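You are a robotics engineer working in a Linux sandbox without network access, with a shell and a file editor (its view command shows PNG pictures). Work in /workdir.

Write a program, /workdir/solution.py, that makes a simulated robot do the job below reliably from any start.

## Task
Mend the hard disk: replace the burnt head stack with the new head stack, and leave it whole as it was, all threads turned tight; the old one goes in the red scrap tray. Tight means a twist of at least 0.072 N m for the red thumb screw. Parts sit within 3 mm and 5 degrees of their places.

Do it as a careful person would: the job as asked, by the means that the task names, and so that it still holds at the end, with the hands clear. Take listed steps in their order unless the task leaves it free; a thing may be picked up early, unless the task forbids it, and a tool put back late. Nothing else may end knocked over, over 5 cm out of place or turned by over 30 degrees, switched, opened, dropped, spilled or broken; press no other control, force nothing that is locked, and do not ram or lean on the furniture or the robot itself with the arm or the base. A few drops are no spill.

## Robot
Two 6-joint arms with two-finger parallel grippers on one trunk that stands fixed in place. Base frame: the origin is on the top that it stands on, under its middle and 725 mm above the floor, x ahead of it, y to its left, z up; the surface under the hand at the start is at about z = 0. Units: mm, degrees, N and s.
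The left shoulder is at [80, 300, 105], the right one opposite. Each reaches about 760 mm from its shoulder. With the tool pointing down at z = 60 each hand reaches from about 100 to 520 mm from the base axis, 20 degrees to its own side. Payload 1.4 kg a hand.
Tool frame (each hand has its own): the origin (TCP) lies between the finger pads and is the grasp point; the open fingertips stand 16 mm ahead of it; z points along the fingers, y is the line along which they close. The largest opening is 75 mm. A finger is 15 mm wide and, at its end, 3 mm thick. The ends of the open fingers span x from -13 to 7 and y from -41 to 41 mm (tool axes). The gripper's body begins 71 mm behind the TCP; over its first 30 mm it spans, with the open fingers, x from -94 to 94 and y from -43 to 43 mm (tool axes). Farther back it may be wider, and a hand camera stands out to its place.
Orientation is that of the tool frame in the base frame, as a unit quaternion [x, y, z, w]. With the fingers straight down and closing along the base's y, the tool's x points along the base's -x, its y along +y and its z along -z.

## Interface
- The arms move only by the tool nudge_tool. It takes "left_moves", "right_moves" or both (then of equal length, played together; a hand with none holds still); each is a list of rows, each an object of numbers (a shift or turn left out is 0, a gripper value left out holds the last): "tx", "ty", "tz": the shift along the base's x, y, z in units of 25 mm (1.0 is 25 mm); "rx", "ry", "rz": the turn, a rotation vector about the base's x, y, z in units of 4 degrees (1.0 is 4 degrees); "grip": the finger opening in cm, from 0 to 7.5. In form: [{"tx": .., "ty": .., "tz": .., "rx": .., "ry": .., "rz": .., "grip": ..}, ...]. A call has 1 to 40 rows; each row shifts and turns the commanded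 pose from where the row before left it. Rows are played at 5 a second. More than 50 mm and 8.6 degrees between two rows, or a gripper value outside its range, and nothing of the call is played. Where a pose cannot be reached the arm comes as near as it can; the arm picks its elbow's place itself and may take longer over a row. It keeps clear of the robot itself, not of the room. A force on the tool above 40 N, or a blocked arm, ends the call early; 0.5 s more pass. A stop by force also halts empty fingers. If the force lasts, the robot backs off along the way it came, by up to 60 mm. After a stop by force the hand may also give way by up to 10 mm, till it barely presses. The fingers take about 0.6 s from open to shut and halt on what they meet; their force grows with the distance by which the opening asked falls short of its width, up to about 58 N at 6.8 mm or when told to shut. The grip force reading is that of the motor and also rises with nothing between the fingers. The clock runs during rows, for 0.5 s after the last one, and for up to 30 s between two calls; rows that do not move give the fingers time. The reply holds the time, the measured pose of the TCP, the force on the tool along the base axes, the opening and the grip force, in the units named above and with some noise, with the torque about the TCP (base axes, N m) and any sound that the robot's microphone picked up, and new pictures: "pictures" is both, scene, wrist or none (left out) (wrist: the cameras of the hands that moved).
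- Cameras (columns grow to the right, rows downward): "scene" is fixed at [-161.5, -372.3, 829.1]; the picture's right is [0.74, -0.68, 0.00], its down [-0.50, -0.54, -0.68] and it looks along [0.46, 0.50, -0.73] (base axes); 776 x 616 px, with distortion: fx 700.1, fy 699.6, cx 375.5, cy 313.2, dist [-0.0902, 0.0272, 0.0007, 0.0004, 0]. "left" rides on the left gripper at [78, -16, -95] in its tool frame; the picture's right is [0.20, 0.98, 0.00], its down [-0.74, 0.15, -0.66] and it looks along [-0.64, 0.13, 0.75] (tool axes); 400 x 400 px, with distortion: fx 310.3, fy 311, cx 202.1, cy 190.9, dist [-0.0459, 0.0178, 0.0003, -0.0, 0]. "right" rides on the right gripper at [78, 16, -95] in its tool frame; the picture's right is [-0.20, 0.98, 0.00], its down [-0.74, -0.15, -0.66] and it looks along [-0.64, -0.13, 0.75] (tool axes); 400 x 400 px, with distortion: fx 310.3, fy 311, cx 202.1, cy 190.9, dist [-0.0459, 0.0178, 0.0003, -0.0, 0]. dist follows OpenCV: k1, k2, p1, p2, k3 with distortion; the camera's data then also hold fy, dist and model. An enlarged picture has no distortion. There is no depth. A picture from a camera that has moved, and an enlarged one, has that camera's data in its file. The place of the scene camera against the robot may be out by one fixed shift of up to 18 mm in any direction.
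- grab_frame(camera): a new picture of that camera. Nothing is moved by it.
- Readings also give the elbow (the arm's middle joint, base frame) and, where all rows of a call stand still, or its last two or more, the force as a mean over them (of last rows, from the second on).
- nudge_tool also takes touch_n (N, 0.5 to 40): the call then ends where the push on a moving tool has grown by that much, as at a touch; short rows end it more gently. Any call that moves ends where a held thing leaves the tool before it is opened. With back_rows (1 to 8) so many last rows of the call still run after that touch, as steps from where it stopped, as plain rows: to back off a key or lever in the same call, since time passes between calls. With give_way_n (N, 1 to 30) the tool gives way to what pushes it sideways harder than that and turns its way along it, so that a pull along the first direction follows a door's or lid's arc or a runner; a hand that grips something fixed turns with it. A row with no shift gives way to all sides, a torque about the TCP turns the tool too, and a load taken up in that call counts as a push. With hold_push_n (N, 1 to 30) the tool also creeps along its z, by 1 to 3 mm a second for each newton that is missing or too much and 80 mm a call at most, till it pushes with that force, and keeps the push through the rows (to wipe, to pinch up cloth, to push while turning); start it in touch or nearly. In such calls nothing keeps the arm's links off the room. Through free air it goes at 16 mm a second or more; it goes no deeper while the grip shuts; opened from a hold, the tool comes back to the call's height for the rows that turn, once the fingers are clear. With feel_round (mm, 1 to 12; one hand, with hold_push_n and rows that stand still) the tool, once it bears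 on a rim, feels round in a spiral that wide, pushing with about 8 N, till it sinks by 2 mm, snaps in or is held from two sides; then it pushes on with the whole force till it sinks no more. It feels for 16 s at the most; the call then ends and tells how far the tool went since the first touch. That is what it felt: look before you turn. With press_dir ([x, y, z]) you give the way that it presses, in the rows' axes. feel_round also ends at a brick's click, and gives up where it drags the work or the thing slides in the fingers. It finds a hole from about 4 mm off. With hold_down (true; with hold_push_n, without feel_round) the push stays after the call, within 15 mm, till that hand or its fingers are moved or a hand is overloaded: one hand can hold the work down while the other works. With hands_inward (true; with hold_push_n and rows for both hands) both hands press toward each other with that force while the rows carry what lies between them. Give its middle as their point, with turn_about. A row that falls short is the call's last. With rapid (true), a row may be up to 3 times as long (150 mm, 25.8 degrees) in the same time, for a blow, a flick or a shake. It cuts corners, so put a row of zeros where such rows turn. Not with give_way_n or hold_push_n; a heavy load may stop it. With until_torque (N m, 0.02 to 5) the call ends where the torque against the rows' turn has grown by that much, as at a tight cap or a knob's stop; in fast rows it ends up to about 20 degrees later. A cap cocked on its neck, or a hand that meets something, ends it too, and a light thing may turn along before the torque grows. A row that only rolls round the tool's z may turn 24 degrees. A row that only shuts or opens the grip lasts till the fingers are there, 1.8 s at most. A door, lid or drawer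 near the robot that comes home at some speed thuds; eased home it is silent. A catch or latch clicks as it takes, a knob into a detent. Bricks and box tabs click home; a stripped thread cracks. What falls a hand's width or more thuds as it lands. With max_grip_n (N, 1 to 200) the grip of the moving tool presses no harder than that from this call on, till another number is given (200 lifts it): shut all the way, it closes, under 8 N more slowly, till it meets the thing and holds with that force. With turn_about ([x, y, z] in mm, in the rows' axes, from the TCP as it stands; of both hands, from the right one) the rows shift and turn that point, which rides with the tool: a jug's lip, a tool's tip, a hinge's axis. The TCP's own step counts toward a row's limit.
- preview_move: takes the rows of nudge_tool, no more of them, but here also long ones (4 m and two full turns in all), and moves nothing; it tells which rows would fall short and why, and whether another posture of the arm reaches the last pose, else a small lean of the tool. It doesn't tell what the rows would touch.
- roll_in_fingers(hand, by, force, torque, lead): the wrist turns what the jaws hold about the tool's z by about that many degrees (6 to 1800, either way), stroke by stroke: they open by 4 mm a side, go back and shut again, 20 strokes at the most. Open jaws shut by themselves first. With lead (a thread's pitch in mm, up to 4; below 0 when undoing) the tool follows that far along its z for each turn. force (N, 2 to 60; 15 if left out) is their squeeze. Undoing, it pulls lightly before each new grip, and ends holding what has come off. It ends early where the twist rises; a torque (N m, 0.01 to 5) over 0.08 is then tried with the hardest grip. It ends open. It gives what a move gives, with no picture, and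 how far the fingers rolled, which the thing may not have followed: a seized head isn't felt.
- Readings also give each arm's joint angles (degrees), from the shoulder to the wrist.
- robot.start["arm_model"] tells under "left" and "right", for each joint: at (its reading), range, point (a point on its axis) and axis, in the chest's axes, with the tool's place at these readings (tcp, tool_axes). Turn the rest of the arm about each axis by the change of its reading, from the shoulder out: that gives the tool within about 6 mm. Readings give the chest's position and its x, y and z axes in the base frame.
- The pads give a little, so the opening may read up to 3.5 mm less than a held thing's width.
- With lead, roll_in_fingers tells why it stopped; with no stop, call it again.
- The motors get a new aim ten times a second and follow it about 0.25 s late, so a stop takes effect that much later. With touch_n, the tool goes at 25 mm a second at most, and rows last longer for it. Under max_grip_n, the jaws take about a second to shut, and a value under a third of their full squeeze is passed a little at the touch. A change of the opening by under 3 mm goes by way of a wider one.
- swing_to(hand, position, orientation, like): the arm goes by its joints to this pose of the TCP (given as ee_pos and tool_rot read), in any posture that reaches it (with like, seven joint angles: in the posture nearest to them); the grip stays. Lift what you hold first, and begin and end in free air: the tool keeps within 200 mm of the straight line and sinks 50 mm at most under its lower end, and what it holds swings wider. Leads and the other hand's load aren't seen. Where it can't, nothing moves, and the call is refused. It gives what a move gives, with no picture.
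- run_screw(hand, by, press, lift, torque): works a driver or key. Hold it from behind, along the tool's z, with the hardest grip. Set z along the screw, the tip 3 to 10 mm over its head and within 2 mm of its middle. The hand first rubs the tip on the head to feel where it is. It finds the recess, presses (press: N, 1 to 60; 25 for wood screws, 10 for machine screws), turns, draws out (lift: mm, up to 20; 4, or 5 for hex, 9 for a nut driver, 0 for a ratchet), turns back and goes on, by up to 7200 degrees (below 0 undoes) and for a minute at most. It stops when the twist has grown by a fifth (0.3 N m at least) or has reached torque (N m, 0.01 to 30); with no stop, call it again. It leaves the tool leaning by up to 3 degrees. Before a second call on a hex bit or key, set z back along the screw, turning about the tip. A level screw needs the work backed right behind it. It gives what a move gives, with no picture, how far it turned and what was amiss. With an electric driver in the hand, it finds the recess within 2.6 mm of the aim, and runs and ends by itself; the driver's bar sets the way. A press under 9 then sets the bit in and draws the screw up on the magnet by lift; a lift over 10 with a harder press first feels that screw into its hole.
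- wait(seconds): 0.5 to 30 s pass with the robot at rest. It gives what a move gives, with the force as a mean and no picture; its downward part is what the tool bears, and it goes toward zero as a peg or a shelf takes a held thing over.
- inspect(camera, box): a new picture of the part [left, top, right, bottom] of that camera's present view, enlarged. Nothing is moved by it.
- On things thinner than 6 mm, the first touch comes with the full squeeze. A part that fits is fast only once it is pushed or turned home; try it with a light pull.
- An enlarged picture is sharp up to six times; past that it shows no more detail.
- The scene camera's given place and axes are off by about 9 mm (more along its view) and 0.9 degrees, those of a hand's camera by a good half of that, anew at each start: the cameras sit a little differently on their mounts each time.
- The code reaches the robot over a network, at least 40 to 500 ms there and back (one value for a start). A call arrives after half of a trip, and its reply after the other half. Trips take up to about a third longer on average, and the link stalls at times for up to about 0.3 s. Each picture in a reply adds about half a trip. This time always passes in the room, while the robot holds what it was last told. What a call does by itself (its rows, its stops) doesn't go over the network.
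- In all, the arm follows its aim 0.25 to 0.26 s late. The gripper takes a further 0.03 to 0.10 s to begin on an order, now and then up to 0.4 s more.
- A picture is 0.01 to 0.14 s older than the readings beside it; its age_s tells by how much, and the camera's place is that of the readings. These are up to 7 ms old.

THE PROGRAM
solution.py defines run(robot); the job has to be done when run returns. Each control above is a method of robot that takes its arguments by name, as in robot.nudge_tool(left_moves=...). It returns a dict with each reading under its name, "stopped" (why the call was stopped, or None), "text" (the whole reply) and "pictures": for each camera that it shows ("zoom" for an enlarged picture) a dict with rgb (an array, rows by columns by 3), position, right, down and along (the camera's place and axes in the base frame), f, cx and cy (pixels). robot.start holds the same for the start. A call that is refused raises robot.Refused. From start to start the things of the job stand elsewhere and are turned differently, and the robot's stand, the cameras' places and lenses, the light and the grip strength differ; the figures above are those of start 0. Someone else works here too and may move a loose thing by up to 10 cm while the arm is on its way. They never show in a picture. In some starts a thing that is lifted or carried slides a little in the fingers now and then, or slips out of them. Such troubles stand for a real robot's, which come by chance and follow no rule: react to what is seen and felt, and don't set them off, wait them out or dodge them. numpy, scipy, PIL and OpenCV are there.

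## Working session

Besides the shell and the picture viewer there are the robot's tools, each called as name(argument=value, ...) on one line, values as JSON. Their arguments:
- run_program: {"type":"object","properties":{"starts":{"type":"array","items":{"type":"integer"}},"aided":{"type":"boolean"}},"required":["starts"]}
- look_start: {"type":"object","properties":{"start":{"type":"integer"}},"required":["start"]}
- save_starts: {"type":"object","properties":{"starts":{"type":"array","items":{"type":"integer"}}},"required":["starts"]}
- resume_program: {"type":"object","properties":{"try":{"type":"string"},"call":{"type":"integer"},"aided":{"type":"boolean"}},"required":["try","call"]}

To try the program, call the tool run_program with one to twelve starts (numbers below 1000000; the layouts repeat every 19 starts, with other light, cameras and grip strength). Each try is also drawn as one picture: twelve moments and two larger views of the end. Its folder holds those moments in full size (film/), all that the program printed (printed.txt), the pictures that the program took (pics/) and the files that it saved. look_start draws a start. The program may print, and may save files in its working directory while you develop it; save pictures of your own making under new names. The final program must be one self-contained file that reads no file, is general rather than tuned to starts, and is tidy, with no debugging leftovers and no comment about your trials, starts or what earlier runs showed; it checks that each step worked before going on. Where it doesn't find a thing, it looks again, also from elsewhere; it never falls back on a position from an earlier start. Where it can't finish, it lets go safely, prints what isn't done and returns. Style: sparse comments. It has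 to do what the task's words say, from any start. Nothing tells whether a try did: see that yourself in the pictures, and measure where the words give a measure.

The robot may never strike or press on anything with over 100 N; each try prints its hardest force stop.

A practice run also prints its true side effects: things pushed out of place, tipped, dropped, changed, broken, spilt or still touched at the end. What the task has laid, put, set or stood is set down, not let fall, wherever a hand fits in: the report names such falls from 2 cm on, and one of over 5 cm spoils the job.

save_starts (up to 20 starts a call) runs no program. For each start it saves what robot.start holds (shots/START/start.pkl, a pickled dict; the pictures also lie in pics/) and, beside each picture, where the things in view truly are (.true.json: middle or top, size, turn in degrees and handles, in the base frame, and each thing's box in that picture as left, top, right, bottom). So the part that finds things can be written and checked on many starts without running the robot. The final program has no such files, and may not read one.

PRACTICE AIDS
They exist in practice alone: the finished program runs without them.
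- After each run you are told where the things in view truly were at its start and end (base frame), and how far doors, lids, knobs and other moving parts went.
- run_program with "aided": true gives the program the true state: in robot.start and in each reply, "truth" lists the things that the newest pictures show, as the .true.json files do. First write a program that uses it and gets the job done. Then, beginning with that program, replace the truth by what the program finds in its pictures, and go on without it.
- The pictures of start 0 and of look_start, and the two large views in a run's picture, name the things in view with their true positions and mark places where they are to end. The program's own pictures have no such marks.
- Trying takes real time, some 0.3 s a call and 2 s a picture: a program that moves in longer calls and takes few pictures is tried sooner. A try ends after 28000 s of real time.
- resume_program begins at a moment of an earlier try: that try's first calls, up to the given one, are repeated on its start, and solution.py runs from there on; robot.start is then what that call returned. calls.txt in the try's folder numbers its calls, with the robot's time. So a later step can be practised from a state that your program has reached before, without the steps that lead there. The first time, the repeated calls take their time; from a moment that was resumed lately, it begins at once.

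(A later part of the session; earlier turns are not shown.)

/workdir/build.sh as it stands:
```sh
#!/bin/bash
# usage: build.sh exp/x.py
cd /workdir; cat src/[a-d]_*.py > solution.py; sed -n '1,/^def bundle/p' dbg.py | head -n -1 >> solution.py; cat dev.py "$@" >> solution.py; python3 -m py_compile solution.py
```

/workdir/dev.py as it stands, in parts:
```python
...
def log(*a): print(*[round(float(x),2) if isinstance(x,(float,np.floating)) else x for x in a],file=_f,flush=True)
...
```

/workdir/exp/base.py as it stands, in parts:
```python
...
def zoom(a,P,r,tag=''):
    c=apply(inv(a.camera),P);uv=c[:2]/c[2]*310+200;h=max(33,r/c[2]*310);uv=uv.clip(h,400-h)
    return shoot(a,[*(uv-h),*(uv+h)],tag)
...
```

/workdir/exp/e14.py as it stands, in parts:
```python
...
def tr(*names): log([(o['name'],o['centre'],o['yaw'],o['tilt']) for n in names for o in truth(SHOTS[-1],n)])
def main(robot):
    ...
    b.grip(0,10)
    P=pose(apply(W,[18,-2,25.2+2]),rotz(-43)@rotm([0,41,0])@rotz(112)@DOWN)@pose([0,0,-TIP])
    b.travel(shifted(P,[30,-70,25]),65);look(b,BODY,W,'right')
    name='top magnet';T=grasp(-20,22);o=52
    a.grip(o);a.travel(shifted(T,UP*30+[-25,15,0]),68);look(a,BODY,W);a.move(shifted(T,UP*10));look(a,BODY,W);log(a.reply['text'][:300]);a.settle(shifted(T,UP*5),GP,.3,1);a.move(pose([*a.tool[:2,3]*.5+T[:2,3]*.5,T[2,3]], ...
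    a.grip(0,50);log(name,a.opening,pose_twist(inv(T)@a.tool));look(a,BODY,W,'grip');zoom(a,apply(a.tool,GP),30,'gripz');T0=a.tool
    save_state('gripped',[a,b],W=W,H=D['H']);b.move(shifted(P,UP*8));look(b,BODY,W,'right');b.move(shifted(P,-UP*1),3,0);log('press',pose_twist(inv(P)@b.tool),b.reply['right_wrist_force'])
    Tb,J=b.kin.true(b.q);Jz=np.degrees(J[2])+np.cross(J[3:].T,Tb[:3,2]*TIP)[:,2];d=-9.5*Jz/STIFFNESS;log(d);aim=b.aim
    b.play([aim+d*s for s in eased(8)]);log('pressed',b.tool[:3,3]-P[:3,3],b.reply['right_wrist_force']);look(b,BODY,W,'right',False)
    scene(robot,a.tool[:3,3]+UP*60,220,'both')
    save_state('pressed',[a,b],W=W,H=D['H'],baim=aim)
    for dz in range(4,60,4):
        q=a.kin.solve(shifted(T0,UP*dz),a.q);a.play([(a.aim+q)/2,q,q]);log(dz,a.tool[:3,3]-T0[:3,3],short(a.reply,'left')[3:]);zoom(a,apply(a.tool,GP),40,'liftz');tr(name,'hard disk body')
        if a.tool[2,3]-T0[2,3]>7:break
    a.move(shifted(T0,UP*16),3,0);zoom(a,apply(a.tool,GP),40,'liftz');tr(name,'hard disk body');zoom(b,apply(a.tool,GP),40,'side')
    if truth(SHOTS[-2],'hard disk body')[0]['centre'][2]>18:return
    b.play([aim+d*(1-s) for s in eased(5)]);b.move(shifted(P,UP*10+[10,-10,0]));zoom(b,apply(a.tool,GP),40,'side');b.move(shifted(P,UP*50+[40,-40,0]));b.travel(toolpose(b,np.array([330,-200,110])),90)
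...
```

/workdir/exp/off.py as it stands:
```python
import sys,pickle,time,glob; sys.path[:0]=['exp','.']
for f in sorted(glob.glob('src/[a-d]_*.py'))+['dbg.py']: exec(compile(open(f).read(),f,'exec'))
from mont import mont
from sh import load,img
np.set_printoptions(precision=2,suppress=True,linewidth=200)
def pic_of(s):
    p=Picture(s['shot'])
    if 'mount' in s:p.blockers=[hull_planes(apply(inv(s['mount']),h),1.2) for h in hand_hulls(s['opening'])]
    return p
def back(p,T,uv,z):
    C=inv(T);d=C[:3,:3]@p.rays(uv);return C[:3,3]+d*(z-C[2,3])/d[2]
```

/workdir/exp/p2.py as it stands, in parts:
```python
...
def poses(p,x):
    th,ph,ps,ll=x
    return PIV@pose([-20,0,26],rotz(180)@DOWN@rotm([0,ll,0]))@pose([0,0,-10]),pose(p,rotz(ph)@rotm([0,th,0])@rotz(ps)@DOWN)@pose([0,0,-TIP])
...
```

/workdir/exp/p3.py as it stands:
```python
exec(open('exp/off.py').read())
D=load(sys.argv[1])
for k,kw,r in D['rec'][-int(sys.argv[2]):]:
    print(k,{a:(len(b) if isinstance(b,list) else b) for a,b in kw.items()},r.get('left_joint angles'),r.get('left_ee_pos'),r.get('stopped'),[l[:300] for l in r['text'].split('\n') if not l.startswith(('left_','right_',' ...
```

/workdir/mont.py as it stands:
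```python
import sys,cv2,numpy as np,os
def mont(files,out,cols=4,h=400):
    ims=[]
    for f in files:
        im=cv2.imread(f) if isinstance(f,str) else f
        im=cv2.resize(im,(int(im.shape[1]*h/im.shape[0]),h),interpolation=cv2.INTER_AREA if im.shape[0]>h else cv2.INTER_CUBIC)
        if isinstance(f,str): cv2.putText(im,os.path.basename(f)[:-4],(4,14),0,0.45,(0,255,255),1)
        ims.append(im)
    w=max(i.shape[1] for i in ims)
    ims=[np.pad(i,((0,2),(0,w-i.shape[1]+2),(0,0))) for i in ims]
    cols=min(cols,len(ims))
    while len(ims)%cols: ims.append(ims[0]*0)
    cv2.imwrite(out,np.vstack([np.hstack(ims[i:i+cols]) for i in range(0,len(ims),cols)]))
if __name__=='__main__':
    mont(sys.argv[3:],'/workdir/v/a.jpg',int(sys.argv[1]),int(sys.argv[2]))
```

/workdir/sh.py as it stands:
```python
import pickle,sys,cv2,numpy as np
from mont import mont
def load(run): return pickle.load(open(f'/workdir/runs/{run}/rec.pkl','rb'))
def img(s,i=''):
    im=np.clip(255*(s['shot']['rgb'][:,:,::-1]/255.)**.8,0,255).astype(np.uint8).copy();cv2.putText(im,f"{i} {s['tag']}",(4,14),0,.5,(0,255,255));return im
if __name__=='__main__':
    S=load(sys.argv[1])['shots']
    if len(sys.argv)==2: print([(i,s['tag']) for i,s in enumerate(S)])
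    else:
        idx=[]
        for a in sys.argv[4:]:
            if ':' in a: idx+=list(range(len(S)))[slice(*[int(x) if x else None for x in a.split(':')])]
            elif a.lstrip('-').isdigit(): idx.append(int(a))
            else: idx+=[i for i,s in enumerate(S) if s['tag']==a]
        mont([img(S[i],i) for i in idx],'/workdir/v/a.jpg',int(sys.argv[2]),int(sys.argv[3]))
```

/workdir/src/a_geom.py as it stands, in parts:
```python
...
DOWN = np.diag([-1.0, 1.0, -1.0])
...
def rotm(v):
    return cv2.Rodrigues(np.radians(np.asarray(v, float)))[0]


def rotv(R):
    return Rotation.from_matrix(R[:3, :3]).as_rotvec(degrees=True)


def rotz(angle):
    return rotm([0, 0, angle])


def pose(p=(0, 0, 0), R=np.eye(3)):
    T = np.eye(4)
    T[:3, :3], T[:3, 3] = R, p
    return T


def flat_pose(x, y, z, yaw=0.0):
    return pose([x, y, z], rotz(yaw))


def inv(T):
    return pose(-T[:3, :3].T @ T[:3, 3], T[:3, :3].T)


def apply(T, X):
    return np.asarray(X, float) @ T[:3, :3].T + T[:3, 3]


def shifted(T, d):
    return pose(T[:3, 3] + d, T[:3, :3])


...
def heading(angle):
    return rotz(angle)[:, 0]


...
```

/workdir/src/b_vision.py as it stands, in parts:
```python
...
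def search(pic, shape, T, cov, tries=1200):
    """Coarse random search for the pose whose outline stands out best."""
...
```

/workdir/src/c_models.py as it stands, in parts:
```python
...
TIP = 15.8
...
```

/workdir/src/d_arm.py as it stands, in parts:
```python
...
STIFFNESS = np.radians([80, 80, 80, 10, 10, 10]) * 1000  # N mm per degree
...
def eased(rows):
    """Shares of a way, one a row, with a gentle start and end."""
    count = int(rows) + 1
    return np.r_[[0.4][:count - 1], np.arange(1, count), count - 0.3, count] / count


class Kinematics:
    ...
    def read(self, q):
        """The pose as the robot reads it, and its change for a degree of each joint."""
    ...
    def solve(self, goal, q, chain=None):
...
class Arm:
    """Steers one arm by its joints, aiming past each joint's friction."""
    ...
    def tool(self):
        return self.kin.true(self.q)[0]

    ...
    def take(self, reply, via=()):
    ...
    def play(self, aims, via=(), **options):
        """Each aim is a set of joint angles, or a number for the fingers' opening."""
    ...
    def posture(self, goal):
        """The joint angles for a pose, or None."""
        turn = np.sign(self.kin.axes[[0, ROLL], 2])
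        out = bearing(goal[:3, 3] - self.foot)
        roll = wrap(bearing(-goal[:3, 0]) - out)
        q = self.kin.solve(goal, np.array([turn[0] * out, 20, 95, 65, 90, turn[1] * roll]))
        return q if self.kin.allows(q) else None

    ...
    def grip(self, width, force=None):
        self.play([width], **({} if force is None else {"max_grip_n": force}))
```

resume_program(try="012_start18", call=263, aided=true)

```text
start 18: the program ran to its end; ended at 717 s after 62 calls; force stops 0; side effects: hd magnet is still touched; picture: runs/017_start18/film.png
truly, at the start (base frame, mm): new head stack middle [115.0, 84.0, 7.0], turned 45.0 degrees; hard disk cover middle [260.0, 100.0, 32.0], turned -90.0 degrees; red thumb screw middle [194.0, 144.0, 34.0], turned -90.0 degrees; red thumb screw middle [326.0, 143.0, 34.0], turned -90.0 degrees; red thumb screw middle [194.0, 57.0, 34.0], turned -90.0 degrees; red thumb screw middle [326.0, 56.0, 34.0], turned -90.0 degrees; red scrap tray top [395.0, 260.0, 4.0], turned -90.0 degrees; slim laptop drive middle [415.0, -250.0, 23.0], turned -90.0 degrees; red scrap tray middle [395.0, 260.0, 12.0], turned -90.0 degrees; yellow shock pad middle [410.0, -345.0, 3.0], turned -96.0 degrees; screw holder middle [290.0, 265.0, 6.0], turned -90.0 degrees; bridge board middle [390.0, -420.0, 8.0], turned -85.0 degrees; orange sealing frame middle [252.0, -255.0, 7.0], turned -88.0 degrees; rugged case shell middle [260.0, -420.0, 23.0], turned -90.0 degrees; head stack stand middle [208.0, 265.0, 12.0], turned -90.0 degrees; portable drive leaflet middle [584.0, -420.0, 133.0], turned -90.0 degrees
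truly, at the end (base frame, mm): new head stack middle [115.0, 84.0, 7.0], turned 45.0 degrees; hard disk cover middle [205.0, -32.0, 18.0], turned -90.0 degrees; top magnet middle [213.0, 74.0, 23.0], turned -90.0 degrees; red thumb screw middle [289.0, 314.0, 15.0], turned 82.0 degrees; red thumb screw middle [291.0, 219.0, 15.0], turned -9.0 degrees; red thumb screw middle [291.0, 250.0, 15.0], turned 27.0 degrees; red thumb screw middle [291.0, 283.0, 15.0], turned -144.0 degrees; burnt head stack middle [220.0, 102.0, 22.0], turned -90.0 degrees; red scrap tray top [395.0, 260.0, 4.0], turned -90.0 degrees; hard disk body middle [260.0, 100.0, 17.0], turned -90.0 degrees; screw holder middle [290.0, 266.0, 6.0], turned -89.0 degrees; head stack stand middle [208.0, 265.0, 12.0], turned -90.0 degrees; red scrap tray middle [395.0, 260.0, 12.0], turned -90.0 degrees; hard disk leaflet middle [574.0, 36.0, 133.0], turned -92.0 degrees; orange sealing frame middle [252.0, -255.0, 7.0], turned -88.0 degrees; slim laptop drive middle [415.0, -250.0, 23.0], turned -90.0 degrees
EXC , 3] + s * shift, rotm(s * spin) @ start[:3, :3]) for s in shares])
           ~~~~~~~~~~^^^^^^^^^^^^^^^^^^^^^^^^^^^^^^^^^^^^^^^^^^^^^^^^^^^^^^^^^^^^^^^^^^^^^^^^^^^^^^^^^^
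  File "solution.py", line 564, in trace
    raise Failure("a pose is out of reach")
<run_path>.Failure: a pose is out of reach
```

```bash
cd /workdir && cut -c1-220 runs/017_start18/log.txt | grep -v 'settle\|^left_' | sed -n '10,100p'; python3 sh.py 017_start18; python3 exp/p3.py 017_start18 2
```

```text
look grip 0.89 264 miss [ 0.13  0.23 -0.31  0.01  0.1   0.11] tcp [-0.25 -0.13  0.23]
CHECKPOINT gripped 22
look right 0.58 239 miss [ 0.86 -1.12 -0.68 -0.15  0.14 -0.04] tcp [-0.97  1.01  0.71]
press [-1.54  1.74 -1.11 -0.66 -0.33  0.17] [-1.6, -0.3, -0.2]
[-0.    2.91  1.43 -2.26  6.06 -1.51]
pressed [0.63 0.5  0.28] [2.2, 2.0, 9.4]
look right 0.59 238 miss [ 0.81 -0.48 -2.54 -0.32 -0.5   0.22] tcp [-0.48  0.15  2.27]
CHECKPOINT pressed 28
4 [ 0.09  0.53 -0.08] ([-2.1, -0.8, -0.5], [-0.02, -0.09, -0.02], 40.8, 46.5, 688.0, ["left joints allow a turn about the tool's z of: [60.0, -10.0]"])
[('top magnet', [213.0, 74.0, 23.0], -90.0, 0), ('hard disk body', [260.0, 100.0, 17.0], -90.0, 0)]
8 [0.03 0.77 0.27] ([-1.8, 0.2, -2.4], [-0.04, -0.14, -0.04], 40.8, 47.0, 689.6, ["left joints allow a turn about the tool's z of: [0.0, -10.0]"])
[('top magnet', [213.0, 74.0, 23.0], -90.0, 0), ('hard disk body', [260.0, 100.0, 17.0], -90.0, 0)]
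12 [0.2  0.75 0.28] ([-2.6, 0.6, -2.6], [-0.07, -0.16, -0.04], 40.8, 46.7, 691.2, ["left joints allow a turn about the tool's z of: [0.0, -10.0]"])
[('top magnet', [213.0, 74.0, 23.0], -90.0, 0), ('hard disk body', [260.0, 100.0, 17.0], -90.0, 0)]
16 [0.2  0.75 0.28] ([-2.1, 0.5, -3.3], [-0.08, -0.16, -0.03], 40.8, 46.4, 692.8, ["left joints allow a turn about the tool's z of: [0.0, -10.0]"])
[('top magnet', [213.0, 74.0, 23.0], -90.0, 0), ('hard disk body', [260.0, 100.0, 17.0], -90.0, 0)]
20 [0.2  0.66 0.3 ] ([-2.4, 0.8, -3.1], [-0.03, -0.09, -0.04], 40.8, 46.4, 694.4, ["left joints allow a turn about the tool's z of: [0.0, -10.0]"])
[('top magnet', [213.0, 74.0, 23.0], -90.0, 0), ('hard disk body', [260.0, 100.0, 17.0], -90.0, 0)]
24 [0.2  0.66 0.3 ] ([-2.2, 1.2, -2.2], [-0.02, -0.1, 0.03], 40.8, 46.9, 695.9, ["left joints allow a turn about the tool's z of: [0.0, -10.0]"])
[('top magnet', [213.0, 74.0, 23.0], -90.0, 0), ('hard disk body', [260.0, 100.0, 17.0], -90.0, 0)]
28 [0.21 0.65 0.37] ([-2.5, 0.7, -1.7], [-0.01, -0.13, -0.03], 40.8, 46.2, 697.5, ["left joints allow a turn about the tool's z of: [0.0, -10.0]"])
[('top magnet', [213.0, 74.0, 23.0], -90.0, 0), ('hard disk body', [260.0, 100.0, 17.0], -90.0, 0)]
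32 [0.32 0.68 0.37] ([-2.9, 1.7, -2.3], [-0.06, -0.14, -0.02], 40.8, 46.1, 699.1, ["left joints allow a turn about the tool's z of: [0.0, -10.0]"])
[('top magnet', [213.0, 74.0, 23.0], -90.0, 0), ('hard disk body', [260.0, 100.0, 17.0], -90.0, 0)]
36 [0.32 0.68 0.37] ([-2.1, 0.7, -2.4], [-0.08, -0.15, -0.07], 40.8, 46.4, 700.6, ["left joints allow a turn about the tool's z of: [0.0, -10.0]"])
[('top magnet', [213.0, 74.0, 23.0], -90.0, 0), ('hard disk body', [260.0, 100.0, 17.0], -90.0, 0)]
40 [0.32 0.68 0.37] ([-2.3, 0.9, -2.9], [-0.03, -0.17, -0.02], 40.8, 46.5, 702.2, ["left joints allow a turn about the tool's z of: [0.0, -10.0]"])
[('top magnet', [213.0, 74.0, 23.0], -90.0, 0), ('hard disk body', [260.0, 100.0, 17.0], -90.0, 0)]
44 [0.32 0.68 0.37] ([-2.5, 1.1, -3.2], [0.0, -0.16, -0.05], 40.8, 46.8, 703.8, ["left joints allow a turn about the tool's z of: [0.0, -10.0]"])
[('top magnet', [213.0, 74.0, 23.0], -90.0, 0), ('hard disk body', [260.0, 100.0, 17.0], -90.0, 0)]
48 [0.32 0.6  0.37] ([-1.6, 0.2, -2.2], [-0.04, -0.13, -0.05], 40.8, 45.8, 705.4, ["left joints allow a turn about the tool's z of: [0.0, -10.0]"])
[('top magnet', [213.0, 74.0, 23.0], -90.0, 0), ('hard disk body', [260.0, 100.0, 17.0], -90.0, 0)]
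52 [0.23 0.63 0.42] ([-2.4, 1.0, -2.5], [-0.04, -0.15, -0.06], 40.8, 46.3, 707.0, ["left joints allow a turn about the tool's z of: [0.0, -10.0]"])
[('top magnet', [213.0, 74.0, 23.0], -90.0, 0), ('hard disk body', [260.0, 100.0, 17.0], -90.0, 0)]
56 [0.31 0.63 0.42] ([-2.2, 0.0, -1.7], [-0.04, -0.18, -0.05], 40.8, 46.4, 708.5, ["left joints allow a turn about the tool's z of: [0.0, -10.0]"])
[('top magnet', [213.0, 74.0, 23.0], -90.0, 0), ('hard disk body', [260.0, 100.0, 17.0], -90.0, 0)]
[('top magnet', [213.0, 74.0, 23.0], -90.0, 0), ('hard disk body', [260.0, 100.0, 17.0], -90.0, 0)]
Traceback (most recent call last):
  File "solution.py", line 659, in run
    try: main(Rec(robot))
         ~~~~^^^^^^^^^^^^
  File "solution.py", line 780, in main
    b.play([aim+d*(1-s) for s in eased(5)]);b.move(shifted(P,UP*10+[10,-10,0]));zoom(b,apply(a.tool,GP),40,'side');b.move(shifted(P,UP*50+[40,-40,0]));b.travel(toolpose(b,np.array([330,-200,110])),90)
                                                                                                                   ~~~~~~^^^^^^^^^^^^^^^^^^^^^^^^^^^^^
  File "solution.py", line 574, in move
    self.follow(self.line(goal, speed), adapt)
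                ~~~~~~~~~^^^^^^^^^^^^^
  File "solution.py", line 571, in line
    return self.trace([pose(start[:3, 3] + s * shift, rotm(s * spin) @ start[:3, :3]) for s in shares])
           ~~~~~~~~~~^^^^^^^^^^^^^^^^^^^^^^^^^^^^^^^^^^^^^^^^^^^^^^^^^^^^^^^^^^^^^^^^^^^^^^^^^^^^^^^^^^
  File "solution.py", line 564, in trace
    raise Failure("a pose is out of reach")
<run_path>.Failure: a pose is out of reach

[(0, ''), (1, ''), (2, 'right'), (3, 'right'), (4, 'right'), (5, ''), (6, ''), (7, 'at'), (8, 'grip'), (9, 'gripz'), (10, 'right'), (11, 'right'), (12, 'scene both'), (13, 'liftz'), (14, 'liftz'), (15, 'liftz'), (16, 'liftz'), (17, 'liftz'), (18, 'liftz'), (19, 'liftz'), (20, 'liftz'), (21, 'liftz'), (22, 'liftz'), (23, 'liftz'), (24, 'liftz'), (25, 'liftz'), (26, 'liftz'), (27, 'liftz'), (28, 'side'), (29, 'side')]
nudge_tool {'right_moves': 7} [60.4, 8.7, 0.0, 115.6, 55.4, 86.5, -52.7] [215.1, 76.5, 35.6] None ["right joints allow a turn about the tool's z of: [10.0, -90.0]"]
inspect {'camera': 'right', 'box': 4} None None None ['1.99 times; it has an f, cx and cy of its own']
```

```bash
cd /workdir && cat > exp/p5.py <<'EOF'
exec(open('exp/off.py').read())
D=load(sys.argv[1])
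for i,(k,kw,r) in list(enumerate(D['rec']))[int(sys.argv[2]):int(sys.argv[3])]:
    if 'left_ee_pos' not in r: continue
    m=[(s[0],np.round([sum(x.get(c,0) for x in kw[s+'_moves'])*(25 if c[0]=='t' else 4) for c in ('tx','ty','tz','rx','ry','rz')],1)) for s in('left','right') if s+'_moves' in kw]
    print(i,*(m[0] if m else [k]),*[r[s+c] for s in sys.argv[4:] for c in('_ee_pos','_wrist_force')],r['stopped'] or '')
EOF
python3 exp/p5.py 017_start18 21 70 left right; python3 - <<'EOF'
import sys;sys.path.insert(0,'/workdir')
from sh import load
D=load('017_start18');print(D['rec'][44][2]['text'][:1500])
EOF
```

```text
22 r [-30.6  70.5 -16.9  -0.   -0.1   0.2] [215.5, 77.0, 37.2] [1.1, -0.4, -1.1] [289.1, 86.6, 52.1] [1.6, 0.9, -0.6] 
24 r [-0.4  0.2 -9.7 -0.1  0.   0.1] [215.4, 77.0, 37.2] [2.1, -1.2, 0.2] [287.2, 88.8, 47.3] [-1.6, -0.3, -0.2] 
25 r [ 10.2 -11.7 -38.8  -4.9  -3.6   1.4] [215.4, 77.0, 37.2] [0.7, -1.5, 0.2] [288.1, 88.0, 45.1] [2.2, 2.0, 9.4] 
28 l [1.4 2.  0.4 0.1 0.2 0.4] [215.5, 77.5, 37.1] [-2.1, -0.8, -0.5] [288.2, 88.0, 45.0] [1.5, 1.6, 9.2] 
30 l [0.  0.1 4.  0.  0.  0. ] [215.5, 77.8, 37.5] [-1.8, 0.2, -2.4] [288.2, 88.0, 45.0] [1.5, 0.6, 9.5] 
32 l [-0.   0.1  4.   0.   0.   0. ] [215.6, 77.7, 37.5] [-2.6, 0.6, -2.6] [288.2, 88.0, 45.0] [1.5, 1.6, 9.9] 
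34 l [0. 0. 4. 0. 0. 0.] [215.6, 77.7, 37.5] [-2.1, 0.5, -3.3] [288.2, 88.0, 45.0] [1.2, 0.8, 10.2] 
36 l [0. 0. 4. 0. 0. 0.] [215.6, 77.7, 37.5] [-2.4, 0.8, -3.1] [288.2, 87.9, 45.0] [1.8, 1.4, 9.5] 
38 l [0. 0. 4. 0. 0. 0.] [215.6, 77.7, 37.5] [-2.2, 1.2, -2.2] [288.2, 87.9, 45.0] [2.4, 0.1, 9.3] 
40 l [0. 0. 4. 0. 0. 0.] [215.6, 77.7, 37.6] [-2.5, 0.7, -1.7] [288.2, 87.9, 45.0] [1.0, 1.6, 9.0] 
42 l [0. 0. 4. 0. 0. 0.] [215.7, 77.7, 37.6] [-2.9, 1.7, -2.3] [288.2, 87.9, 45.0] [1.4, 1.0, 10.6] 
44 l [ 0.  0.  4.  0. -0.  0.] [215.7, 77.7, 37.6] [-2.1, 0.7, -2.4] [288.2, 87.9, 45.0] [0.3, 1.1, 10.0] 
46 l [0. 0. 4. 0. 0. 0.] [215.7, 77.7, 37.6] [-2.3, 0.9, -2.9] [288.2, 87.9, 45.0] [1.4, 1.7, 9.5] 
48 l [0. 0. 4. 0. 0. 0.] [215.7, 77.7, 37.6] [-2.5, 1.1, -3.2] [288.2, 87.9, 45.0] [0.7, 1.1, 9.9] 
50 l [0. 0. 4. 0. 0. 0.] [215.7, 77.6, 37.6] [-1.6, 0.2, -2.2] [288.2, 87.9, 45.0] [1.8, 1.7, 11.0] 
52 l [0. 0. 4. 0. 0. 0.] [215.7, 77.6, 37.6] [-2.4, 1.0, -2.5] [288.2, 87.9, 45.0] [2.3, 0.9, 10.3] 
54 l [0. 0. 4. 0. 0. 0.] [215.8, 77.6, 37.6] [-2.2, 0.0, -1.7] [288.2, 87.9, 45.0] [0.7, 0.1, 9.8] 
56 l [ -1.5  -2.1 -36.6  -0.2  -0.2  -0.2] [215.1, 76.4, 35.6] [-0.6, -1.0, 20.9] [288.2, 87.9, 45.0] [1.1, 0.4, 8.9] 
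59 r [-10.2  11.7  38.8   4.9   3.6  -1.4] [215.1, 76.5, 35.6] [-0.7, 0.6, 21.2] [286.9, 88.6, 47.3] [-5.5, -5.3, -0.8] 
60 r [  9.5 -10.1  11.3   0.1   0.2  -0. ] [215.1, 76.5, 35.6] [-0.2, -0.3, 21.5] [296.8, 78.6, 54.8] [4.9, 3.4, 0.6] 
clock: 700.6
left_ee_pos: [215.7, 77.7, 37.6]
left_tool_rot: [0.834, 0.551, -0.031, -0.013]
left_wrist_force: [-2.1, 0.7, -2.4]
left_ft_torque: [-0.08, -0.15, -0.07]
left_opening: 40.8
left_grasp_force: 46.4
left_joint angles: [60.2, 9.8, 0.0, 113.9, 57.5, 86.4, -52.9]
left_elbow: [92.1, 242.9, 365.1]
right_ee_pos: [288.2, 87.9, 45.0]
right_tool_rot: [-0.507, 0.783, 0.348, -0.097]
right_wrist_force: [0.3, 1.1, 10.0]
right_ft_torque: [0.06, 0.07, -0.01]
right_opening: 0.0
right_grasp_force: 0.1
right_joint angles: [46.6, 54.1, 0.0, 51.7, 75.8, 47.7, -19.9]
right_elbow: [220.9, -129.9, 259.9]
left joints allow a turn about the tool's z of: [0.0, -10.0]
chest position: [-0.1, -0.1, 104.9]
chest axes: [[1.0, 0.0, 0.0001], [0.0, 1.0, 0.0], [-0.0001, 0.0, 1.0]]
```

```bash
cd /workdir && python3 - <<'EOF'
s=open('exp/e14.py').read()
i=s.index("    b.play([aim+d*s for s in eased(8)])")
s=s[:i]+'''    for s in (.25,.5,.75,1): b.play([aim+d*s]*3)
    def raw(*dz): return robot.nudge_tool(left_moves=[{'tz':z/25} for z in dz])
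    raw(2,2,2,2,0,0);robot.wait(seconds=2);raw(0,0,0);robot.wait(seconds=2);raw(-2,-2,0,0);raw(-2,-2,0,0);raw(-2,-2,0,0);raw(-2,-2,0,0);raw(0,0,0)
    for k in range(5):raw(2,2,0,0)
    for n in (6,8,10,12,14,16,20):
        r=raw(*[2]*n,0,0);a.take(r);zoom(a,apply(a.tool,GP),40,'liftz');tr(name,'hard disk body')
        if a.tool[2,3]-T0[2,3]>4:break
    zoom(b,apply(a.tool,GP),40,'side')
'''
open('exp/e15.py','w').write(s)
EOF
./build.sh exp/base.py exp/e15.py
```

```text
(no output)
```

resume_program(try="012_start18", call=263, aided=true)

```text
start 18: the program ran to its end; ended at 743 s after 61 calls; force stops 0; side effects: hd base is still touched; hd magnet is still touched; picture: runs/018_start18/film.png
truly, at the start (base frame, mm): new head stack middle [115.0, 84.0, 7.0], turned 45.0 degrees; hard disk cover middle [260.0, 100.0, 32.0], turned -90.0 degrees; red thumb screw middle [194.0, 144.0, 34.0], turned -90.0 degrees; red thumb screw middle [326.0, 143.0, 34.0], turned -90.0 degrees; red thumb screw middle [194.0, 57.0, 34.0], turned -90.0 degrees; red thumb screw middle [326.0, 56.0, 34.0], turned -90.0 degrees; red scrap tray top [395.0, 260.0, 4.0], turned -90.0 degrees; slim laptop drive middle [415.0, -250.0, 23.0], turned -90.0 degrees; red scrap tray middle [395.0, 260.0, 12.0], turned -90.0 degrees; yellow shock pad middle [410.0, -345.0, 3.0], turned -96.0 degrees; screw holder middle [290.0, 265.0, 6.0], turned -90.0 degrees; bridge board middle [390.0, -420.0, 8.0], turned -85.0 degrees; orange sealing frame middle [252.0, -255.0, 7.0], turned -88.0 degrees; rugged case shell middle [260.0, -420.0, 23.0], turned -90.0 degrees; head stack stand middle [208.0, 265.0, 12.0], turned -90.0 degrees; portable drive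 leaflet middle [584.0, -420.0, 133.0], turned -90.0 degrees
truly, at the end (base frame, mm): new head stack middle [115.0, 84.0, 7.0], turned 45.0 degrees; hard disk cover middle [205.0, -32.0, 18.0], turned -90.0 degrees; top magnet middle [213.0, 74.0, 23.0], turned -90.0 degrees; red thumb screw middle [289.0, 314.0, 15.0], turned 82.0 degrees; red thumb screw middle [291.0, 219.0, 15.0], turned -9.0 degrees; red thumb screw middle [291.0, 250.0, 15.0], turned 27.0 degrees; red thumb screw middle [291.0, 283.0, 15.0], turned -144.0 degrees; burnt head stack middle [220.0, 102.0, 22.0], turned -90.0 degrees; red scrap tray top [395.0, 260.0, 4.0], turned -90.0 degrees; hard disk body middle [260.0, 100.0, 17.0], turned -90.0 degrees; screw holder middle [290.0, 266.0, 6.0], turned -89.0 degrees; head stack stand middle [208.0, 265.0, 12.0], turned -90.0 degrees; red scrap tray middle [395.0, 260.0, 12.0], turned -90.0 degrees; hard disk leaflet middle [574.0, 36.0, 133.0], turned -92.0 degrees; orange sealing frame middle [252.0, -255.0, 7.0], turned -88.0 degrees; slim laptop drive middle [415.0, -250.0, 23.0], turned -90.0 degrees
```

```bash
cd /workdir && tail -8 runs/018_start18/log.txt; python3 exp/p5.py 018_start18 19 70 left right; python3 sh.py 018_start18 3 500 -3 -2 -1
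```

```text
[-0.    2.9   1.43 -2.3   5.99 -1.5 ]
[('top magnet', [213.0, 74.0, 23.0], -90.0, 0), ('hard disk body', [260.0, 100.0, 17.0], -90.0, 0)]
[('top magnet', [213.0, 74.0, 23.0], -90.0, 0), ('hard disk body', [260.0, 100.0, 17.0], -90.0, 0)]
[('top magnet', [213.0, 74.0, 23.0], -90.0, 0), ('hard disk body', [260.0, 100.0, 17.0], -90.0, 0)]
[('top magnet', [213.0, 74.0, 23.0], -90.0, 0), ('hard disk body', [260.0, 100.0, 17.0], -90.0, 0)]
[('top magnet', [213.0, 74.0, 23.0], -90.0, 0), ('hard disk body', [260.0, 100.0, 17.0], -90.0, 0)]
[('top magnet', [213.0, 74.0, 23.0], -90.0, 0), ('hard disk body', [260.0, 100.0, 17.0], -90.0, 0)]
[('top magnet', [213.0, 74.0, 23.0], -90.0, 0), ('hard disk body', [260.0, 100.0, 17.0], -90.0, 0)]
19 l [-0.3  0.4 -9.6  0.4 -0.6 -0.5] [216.7, 77.1, 37.3] [-0.1, 0.9, 0.5] [318.8, 17.2, 70.4] [1.4, 0.6, 0.0] 
21 l [-0.   0.5 -0.2 -0.3  0.4  0.4] [215.2, 77.4, 37.2] [-0.7, 0.5, -0.7] [318.8, 17.2, 70.4] [0.8, 1.2, 0.4] 
22 l [0 0 0 0 0 0] [215.6, 77.1, 37.2] [-1.1, 0.7, 0.2] [318.8, 17.2, 70.4] [2.2, -0.6, 0.3] 
25 r [-30.   70.3 -16.6  -0.   -0.2   0.2] [215.6, 77.1, 37.2] [-0.4, 0.5, -0.5] [289.8, 86.9, 52.1] [4.0, 3.9, 0.9] 
27 r [-1.3  0.5 -9.5 -0.1  0.1  0.2] [215.5, 77.1, 37.2] [-0.9, 0.8, -0.4] [287.5, 87.7, 47.2] [3.8, 2.2, 1.7] 
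28 r [ 2.6 -2.6 -9.8 -1.2 -0.9  0.3] [215.5, 77.1, 37.3] [-0.6, 0.4, 0.5] [287.6, 87.7, 46.7] [1.3, 1.2, 3.6] 
29 r [ 2.6 -2.8 -9.7 -1.2 -0.9  0.3] [215.5, 77.1, 37.2] [-1.1, 0.1, -0.3] [288.0, 87.7, 46.1] [-0.5, -1.1, 4.9] 
30 r [ 2.5 -2.9 -9.6 -1.2 -0.9  0.4] [215.5, 77.1, 37.2] [-0.4, 1.7, 0.6] [288.1, 87.4, 45.6] [2.9, 1.5, 8.6] 
31 r [ 2.5 -3.1 -9.5 -1.2 -0.9  0.4] [215.5, 77.1, 37.2] [-1.0, -0.4, 0.9] [288.4, 87.3, 45.1] [3.1, 3.1, 10.3] 
32 l [0. 0. 8. 0. 0. 0.] [215.3, 77.5, 37.4] [-0.9, 1.3, -1.5] [288.3, 87.3, 44.8] [3.2, 2.9, 10.4] 
33 wait [215.3, 77.5, 37.4] [0.1, 1.2, -2.4] [288.3, 87.3, 44.8] [3.8, 2.3, 10.3] 
34 l [0. 0. 0. 0. 0. 0.] [215.3, 77.5, 37.4] [-1.1, 1.6, -2.3] [288.3, 87.3, 44.8] [2.2, 2.0, 10.3] 
35 wait [215.3, 77.4, 37.4] [-1.4, 2.0, -2.0] [288.3, 87.3, 44.8] [3.3, 2.0, 10.0] 
36 l [ 0.  0. -4.  0.  0.  0.] [215.5, 77.0, 37.2] [-0.4, -0.4, 0.5] [288.3, 87.3, 44.8] [3.0, 1.8, 10.8] 
37 l [ 0.  0. -4.  0.  0.  0.] [215.7, 76.6, 37.2] [-0.7, -1.2, 2.2] [288.3, 87.3, 44.8] [2.4, 1.0, 11.0] 
38 l [ 0.  0. -4.  0.  0.  0.] [215.7, 76.5, 37.0] [0.2, -1.3, 5.2] [288.3, 87.3, 44.8] [2.9, 1.5, 10.8] 
39 l [ 0.  0. -4.  0.  0.  0.] [215.8, 76.6, 36.9] [0.4, -2.8, 8.9] [288.3, 87.3, 44.8] [2.2, 1.7, 9.7] 
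40 l [0. 0. 0. 0. 0. 0.] [215.9, 76.6, 36.8] [0.0, -2.6, 8.2] [288.3, 87.3, 44.8] [2.3, 1.6, 10.7] 
41 l [0. 0. 4. 0. 0. 0.] [215.8, 76.6, 37.0] [0.3, -2.5, 6.0] [288.3, 87.3, 44.8] [2.7, 1.4, 10.5] 
42 l [0. 0. 4. 0. 0. 0.] [215.8, 76.6, 37.1] [0.5, -1.4, 4.0] [288.3, 87.3, 44.8] [1.8, 2.2, 10.6] 
43 l [0. 0. 4. 0. 0. 0.] [215.8, 76.8, 37.3] [-0.4, -1.1, 0.7] [288.3, 87.3, 44.8] [1.8, 1.0, 10.8] 
44 l [0. 0. 4. 0. 0. 0.] [215.5, 77.5, 37.5] [-0.8, 1.1, -2.1] [288.3, 87.3, 44.8] [2.3, 2.0, 10.3] 
45 l [0. 0. 4. 0. 0. 0.] [215.5, 77.5, 37.5] [-1.2, 1.2, -3.4] [288.3, 87.3, 44.8] [1.0, 1.3, 10.4] 
46 l [ 0.  0. 12.  0.  0.  0.] [215.5, 77.5, 37.5] [-1.1, 1.7, -3.0] [288.3, 87.3, 44.8] [2.7, 1.9, 10.2] 
48 l [ 0.  0. 16.  0.  0.  0.] [215.5, 77.4, 37.5] [-2.2, 0.8, -3.2] [288.3, 87.3, 44.8] [2.5, 0.7, 9.9] 
50 l [ 0.  0. 20.  0.  0.  0.] [215.5, 77.4, 37.5] [-1.2, 1.3, -3.3] [288.3, 87.3, 44.8] [2.1, 1.0, 10.1] 
52 l [ 0.  0. 24.  0.  0.  0.] [215.5, 77.4, 37.5] [-0.6, 0.3, -3.3] [288.3, 87.3, 44.8] [0.6, 0.8, 9.4] 
54 l [ 0.  0. 28.  0.  0.  0.] [215.5, 77.4, 37.5] [-1.0, 0.5, -2.7] [288.2, 87.3, 44.8] [1.7, 0.4, 9.9] 
56 l [ 0.  0. 32.  0.  0.  0.] [215.5, 77.3, 37.5] [0.0, 1.1, -2.6] [288.2, 87.3, 44.8] [1.7, 1.9, 10.3] 
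58 l [ 0.  0. 40.  0.  0.  0.] [215.5, 77.3, 37.5] [-2.0, -0.1, -3.0] [288.2, 87.3, 44.8] [2.1, 0.4, 10.1] 
```

View /workdir/v/a.jpg

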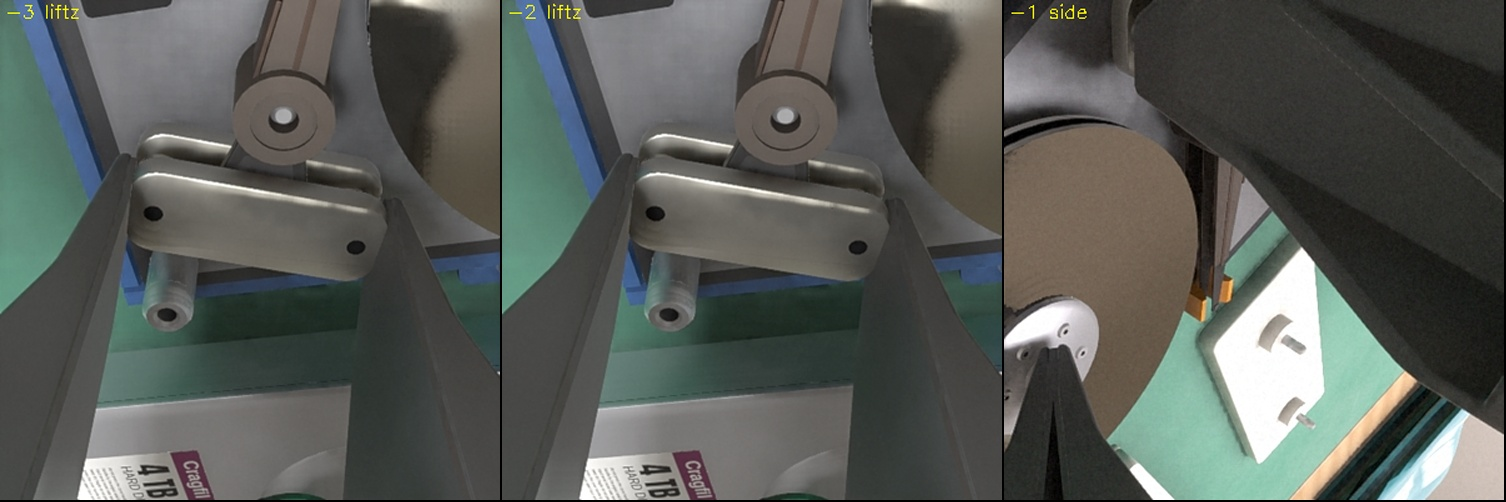

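```bash
cd /workdir && python3 exp/p3.py 018_start18 18 | cut -c1-420 | grep -v ^inspect; python3 exp/p3.py 017_start18 34 | grep -v ^inspect | head -6 | cut -c1-420; tail -22 runs/018_start18/calls.txt
```

```text
nudge_tool {'left_moves': 4} [60.4, 9.9, 0.0, 113.9, 57.4, 86.6, -52.8] [215.8, 76.8, 37.3] None ["left joints allow a turn about the tool's z of: [60.0, -10.0]"]
nudge_tool {'left_moves': 4} [60.4, 9.9, 0.0, 113.9, 57.5, 86.6, -52.8] [215.5, 77.5, 37.5] None ["left joints allow a turn about the tool's z of: [0.0, -10.0]"]
nudge_tool {'left_moves': 4} [60.4, 9.9, 0.0, 113.9, 57.5, 86.6, -52.8] [215.5, 77.5, 37.5] None ["left joints allow a turn about the tool's z of: [0.0, -10.0]"]
nudge_tool {'left_moves': 8} [60.4, 9.9, 0.0, 113.9, 57.5, 86.6, -52.8] [215.5, 77.5, 37.5] None ["left joints allow a turn about the tool's z of: [0.0, -10.0]"]
nudge_tool {'left_moves': 10} [60.3, 9.9, 0.0, 113.9, 57.5, 86.5, -52.8] [215.5, 77.4, 37.5] None ["left joints allow a turn about the tool's z of: [0.0, -10.0]"]
nudge_tool {'left_moves': 12} [60.3, 9.9, 0.0, 113.9, 57.5, 86.5, -52.8] [215.5, 77.4, 37.5] None ["left joints allow a turn about the tool's z of: [0.0, -10.0]"]
nudge_tool {'left_moves': 14} [60.3, 9.9, 0.0, 113.8, 57.6, 86.5, -52.8] [215.5, 77.4, 37.5] None ["left joints allow a turn about the tool's z of: [0.0, -10.0]"]
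nudge_tool {'left_moves': 16} [60.3, 9.9, 0.0, 113.8, 57.6, 86.5, -52.8] [215.5, 77.4, 37.5] None ["left joints allow a turn about the tool's z of: [0.0, -10.0]"]
nudge_tool {'left_moves': 18} [60.3, 9.9, 0.0, 113.8, 57.6, 86.5, -52.8] [215.5, 77.3, 37.5] None ["left joints allow a turn about the tool's z of: [0.0, -10.0]"]
nudge_tool {'left_moves': 22} [60.3, 9.9, 0.0, 113.8, 57.6, 86.5, -52.8] [215.5, 77.3, 37.5] None ["left joints allow a turn about the tool's z of: [0.0, -10.0]"]
nudge_tool {'left_moves': 3} [60.4, 9.8, 0.0, 114.0, 57.3, 86.7, -52.7] [215.5, 77.5, 37.1] None ["left joints allow a turn about the tool's z of: [60.0, -10.0]"]
nudge_tool {'left_moves': 3} [60.4, 9.8, 0.0, 114.0, 57.5, 86.6, -52.8] [215.5, 77.8, 37.5] None ["left joints allow a turn about the tool's z of: [0.0, -10.0]"]
nudge_tool {'left_moves': 3} [60.3, 9.8, 0.0, 114.0, 57.5, 86.6, -52.8] [215.6, 77.7, 37.5] None ["left joints allow a turn about the tool's z of: [0.0, -10.0]"]
nudge_tool {'left_moves': 3} [60.3, 9.8, 0.0, 114.0, 57.5, 86.6, -52.8] [215.6, 77.7, 37.5] None ["left joints allow a turn about the tool's z of: [0.0, -10.0]"]
nudge_tool {'left_moves': 3} [60.3, 9.8, 0.0, 113.9, 57.5, 86.5, -52.9] [215.6, 77.7, 37.5] None ["left joints allow a turn about the tool's z of: [0.0, -10.0]"]
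nudge_tool {'left_moves': 3} [60.3, 9.8, 0.0, 113.9, 57.5, 86.5, -52.9] [215.6, 77.7, 37.5] None ["left joints allow a turn about the tool's z of: [0.0, -10.0]"]
303 707.6 s nudge_tool
304 708.8 s nudge_tool
305 710.3 s nudge_tool
306 711.8 s nudge_tool
307 713.3 s nudge_tool
308 714.8 s nudge_tool
309 716.3 s nudge_tool
310 718.5 s nudge_tool
311 718.7 s inspect
312 721.5 s nudge_tool
313 721.7 s inspect
314 724.9 s nudge_tool
315 725.1 s inspect
316 728.7 s nudge_tool
317 728.9 s inspect
318 732.8 s nudge_tool
319 733.0 s inspect
320 737.4 s nudge_tool
321 737.6 s inspect
322 742.8 s nudge_tool
323 743.0 s inspect
324 743.2 s inspect
```

```bash
cd /workdir && cat > exp/e16.py <<'EOF'
import re
def rows_of(poses): return [dict(zip(("tx","ty","tz","rx","ry","rz"),np.r_[(q[:3,3]-p[:3,3])/25,rotv(q@inv(p))/4].tolist())) for p,q in zip(poses,poses[1:])]
def pushed(b,T,F,pt):
    q=b.kin.solve(T,b.posture(T),b.kin.read);T,J=b.kin.read(q);Jz=np.degrees(J[2])+np.cross(J[3:].T,T[:3,2]*pt)[:,2];return b.kin.read(q+F*Jz/STIFFNESS)[0]
def main(robot):
    a=Arm(robot,'left');b=Arm(robot,'right');a.grip(41);b.grip(0,10);PIV=flat_pose(-40,-8,0,69)
    C=[('S',[18,-2,25],41,-43,112,0),('S',[18,-2,25],41,-43,112,-20),('S',[18,-2,25],41,-65,120,-20),('S',[18,-2,25],45,-80,125,-25)]
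    for ll in (-20,-30):
        C+=[('A',[-50,-45.5,14],52,-97,90,ll),('B',[-66,-43.5,28.5],56,-109,92,ll),('B',[-66,-43.5,28.5],50,-95,85,ll),('D',[-18,-45,14],54,-84,113,ll),('D',[-22,-45,14],50,-70,100,ll),('B',[-66,-43.5,28.5],47,-113,-75,ll)]
    for name,p,th,ph,ps,ll in C:
        out=[]
        for c in ((210,0),(260,100),(310,0),(310,100)):
            W=flat_pose(*c,0)
            A=W@PIV@pose([-20,0,26],rotz(180)@DOWN@rotm([0,ll,0]))@pose([0,0,-10]);B=W@pose(p,rotz(ph)@rotm([0,th,0])@rotz(ps)@DOWN)@pose([0,0,-TIP])
            for fa,fb in ((0,0),(0,-15),(10,-15)):
                try:
                    A1,B1=pushed(a,A,fa,10),pushed(b,B,fb,TIP);ds=[60,30,20,10,0,-10,-20,-30,-40]
                    t=robot.preview_move(left_moves=rows_of([a.kin.home]+[A1]*(len(ds)+1)),right_moves=rows_of([b.kin.home]*2+[shifted(B1,heading(-60)*d) for d in ds]))['text']
                    m=re.search(r'(left|right) hand would fall short: row (\d+)[^(]*\(row \d+: ([^;]*)',t)
                    out.append('ok' if not m else f"{m[1][0]}{([99,99]+ds)[int(m[2])]}{m[3][-4:]}")
                    if m and 'arm' not in m[3][-4:] and c==(310,0) and not fb:log(t[:200])
                except Exception as e: out.append('-')
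            out.append('|')
        log(name,th,ph,ps,ll,*out)
EOF
./build.sh exp/base.py exp/e16.py
```

```text
(no output)
```

run_program(starts=[0], aided=true)

```text
start 0: the program ran to its end; ended at 26 s after 182 calls; force stops 0; side effects: none; picture: runs/019_start0/film.png
truly, at the start (base frame, mm): new head stack middle [102.0, 44.0, 7.0], turned 82.0 degrees; hard disk cover middle [260.0, 0.0, 32.0], turned -90.0 degrees; red thumb screw middle [194.0, 44.0, 34.0], turned -90.0 degrees; red thumb screw middle [326.0, 43.0, 34.0], turned -90.0 degrees; red thumb screw middle [194.0, -43.0, 34.0], turned -90.0 degrees; red thumb screw middle [326.0, -44.0, 34.0], turned -90.0 degrees; red scrap tray top [395.0, 160.0, 4.0], turned -90.0 degrees; slim laptop drive middle [415.0, -350.0, 23.0], turned -90.0 degrees; red scrap tray middle [395.0, 160.0, 12.0], turned -90.0 degrees; yellow shock pad middle [410.0, -445.0, 3.0], turned -96.0 degrees; orange sealing frame middle [252.0, -355.0, 7.0], turned -88.0 degrees; screw holder middle [290.0, 165.0, 6.0], turned -90.0 degrees; head stack stand middle [208.0, 165.0, 12.0], turned -90.0 degrees; rugged case shell middle [260.0, -520.0, 23.0], turned -90.0 degrees; portable drive leaflet middle [584.0, -520.0, 133.0], turned -90.0 degrees; hard disk leaflet middle [573.0, -45.0, 133.0], turned -89.0 degrees
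truly, at the end (base frame, mm): new head stack middle [102.0, 44.0, 7.0], turned 82.0 degrees; hard disk cover middle [260.0, 0.0, 32.0], turned -90.0 degrees; red thumb screw middle [194.0, 44.0, 34.0], turned -90.0 degrees; red thumb screw middle [326.0, 43.0, 34.0], turned -90.0 degrees; red thumb screw middle [194.0, -43.0, 34.0], turned -90.0 degrees; red thumb screw middle [326.0, -44.0, 34.0], turned -90.0 degrees; red scrap tray top [395.0, 160.0, 4.0], turned -90.0 degrees; slim laptop drive middle [415.0, -350.0, 23.0], turned -90.0 degrees; red scrap tray middle [395.0, 160.0, 12.0], turned -90.0 degrees; yellow shock pad middle [410.0, -445.0, 3.0], turned -96.0 degrees; orange sealing frame middle [252.0, -355.0, 7.0], turned -88.0 degrees; screw holder middle [290.0, 165.0, 6.0], turned -90.0 degrees; head stack stand middle [208.0, 165.0, 12.0], turned -90.0 degrees; rugged case shell middle [260.0, -520.0, 23.0], turned -90.0 degrees; portable drive leaflet middle [584.0, -520.0, 133.0], turned -90.0 degrees; hard disk leaflet middle [573.0, -45.0, 133.0], turned -89.0 degrees
```

```bash
cd /workdir && cat runs/019_start0/log.txt
```

```text
S 41 -43 112 0 ok r-40 arm r-10 arm | r-40 arm r10 arm r30 arm | r60 arm r60 arm r60 arm | - - - |
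S 41 -43 112 -20 ok ok ok | r-40 arm r-30 arm r-20 arm | r-30 arm r-10 arm r30 arm | - - - |
S 41 -65 120 -20 r-30 arm r-20 arm r-20 arm | r-10 arm r-10 arm r-10 arm | r-20 arm r-10 arm r-10 arm | r-10 arm r-10 arm r-10 arm |
S 45 -80 125 -25 r-20 arm r-20 arm r-30 arm | r-30 arm r-20 arm r-30 arm | r-20 arm r-10 arm r-20 arm | r-20 arm r-20 arm r-30 arm |
A 52 -97 90 -20 ok r-40 arm r-30 arm | ok r-30 arm r-30 arm | ok ok r-40 arm | ok r-40 arm r-30 arm |
B 56 -109 92 -20 - - - | ok r-20body r-20body | ok ok ok | ok ok ok |
B 50 -95 85 -20 r-20 arm r-40 arm r-20 arm | ok r-30 arm r-20 arm | ok ok r-30 arm | ok r-30 arm r-20 arm |
D 54 -84 113 -20 ok r20body r20body | ok ok ok | ok ok ok | ok ok ok |
D 50 -70 100 -20 ok ok ok | ok ok ok | r-40 arm r-40 arm ok | ok ok ok |
right hand would fall short: row 2 (row 2: joint 6 at its end (1 is at the shoulder); short by 10.0 mm and 8.0 degrees; another posture of the arm reaches the last pose)
B 47 -113 -75 -20 r-40body r60body r60body | ok r-20body r-20body | r60der) r60der) r60der) | ok ok ok |
A 52 -97 90 -30 ok ok ok | ok ok ok | ok ok ok | ok ok ok |
B 56 -109 92 -30 - - - | ok r-20body r-20body | ok ok ok | ok ok ok |
B 50 -95 85 -30 ok ok ok | ok ok ok | ok ok r-40 arm | ok ok ok |
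D 54 -84 113 -30 ok r20body r20body | ok ok ok | ok ok ok | ok ok ok |
D 50 -70 100 -30 ok ok ok | ok ok ok | ok ok ok | ok ok ok |
right hand would fall short: row 2 (row 2: joint 6 at its end (1 is at the shoulder); short by 10.0 mm and 8.0 degrees; another posture of the arm reaches the last pose)
B 47 -113 -75 -30 r-40body r60body r60body | ok r-20body r-20body | r60der) r60der) r60der) | ok ok ok |
```

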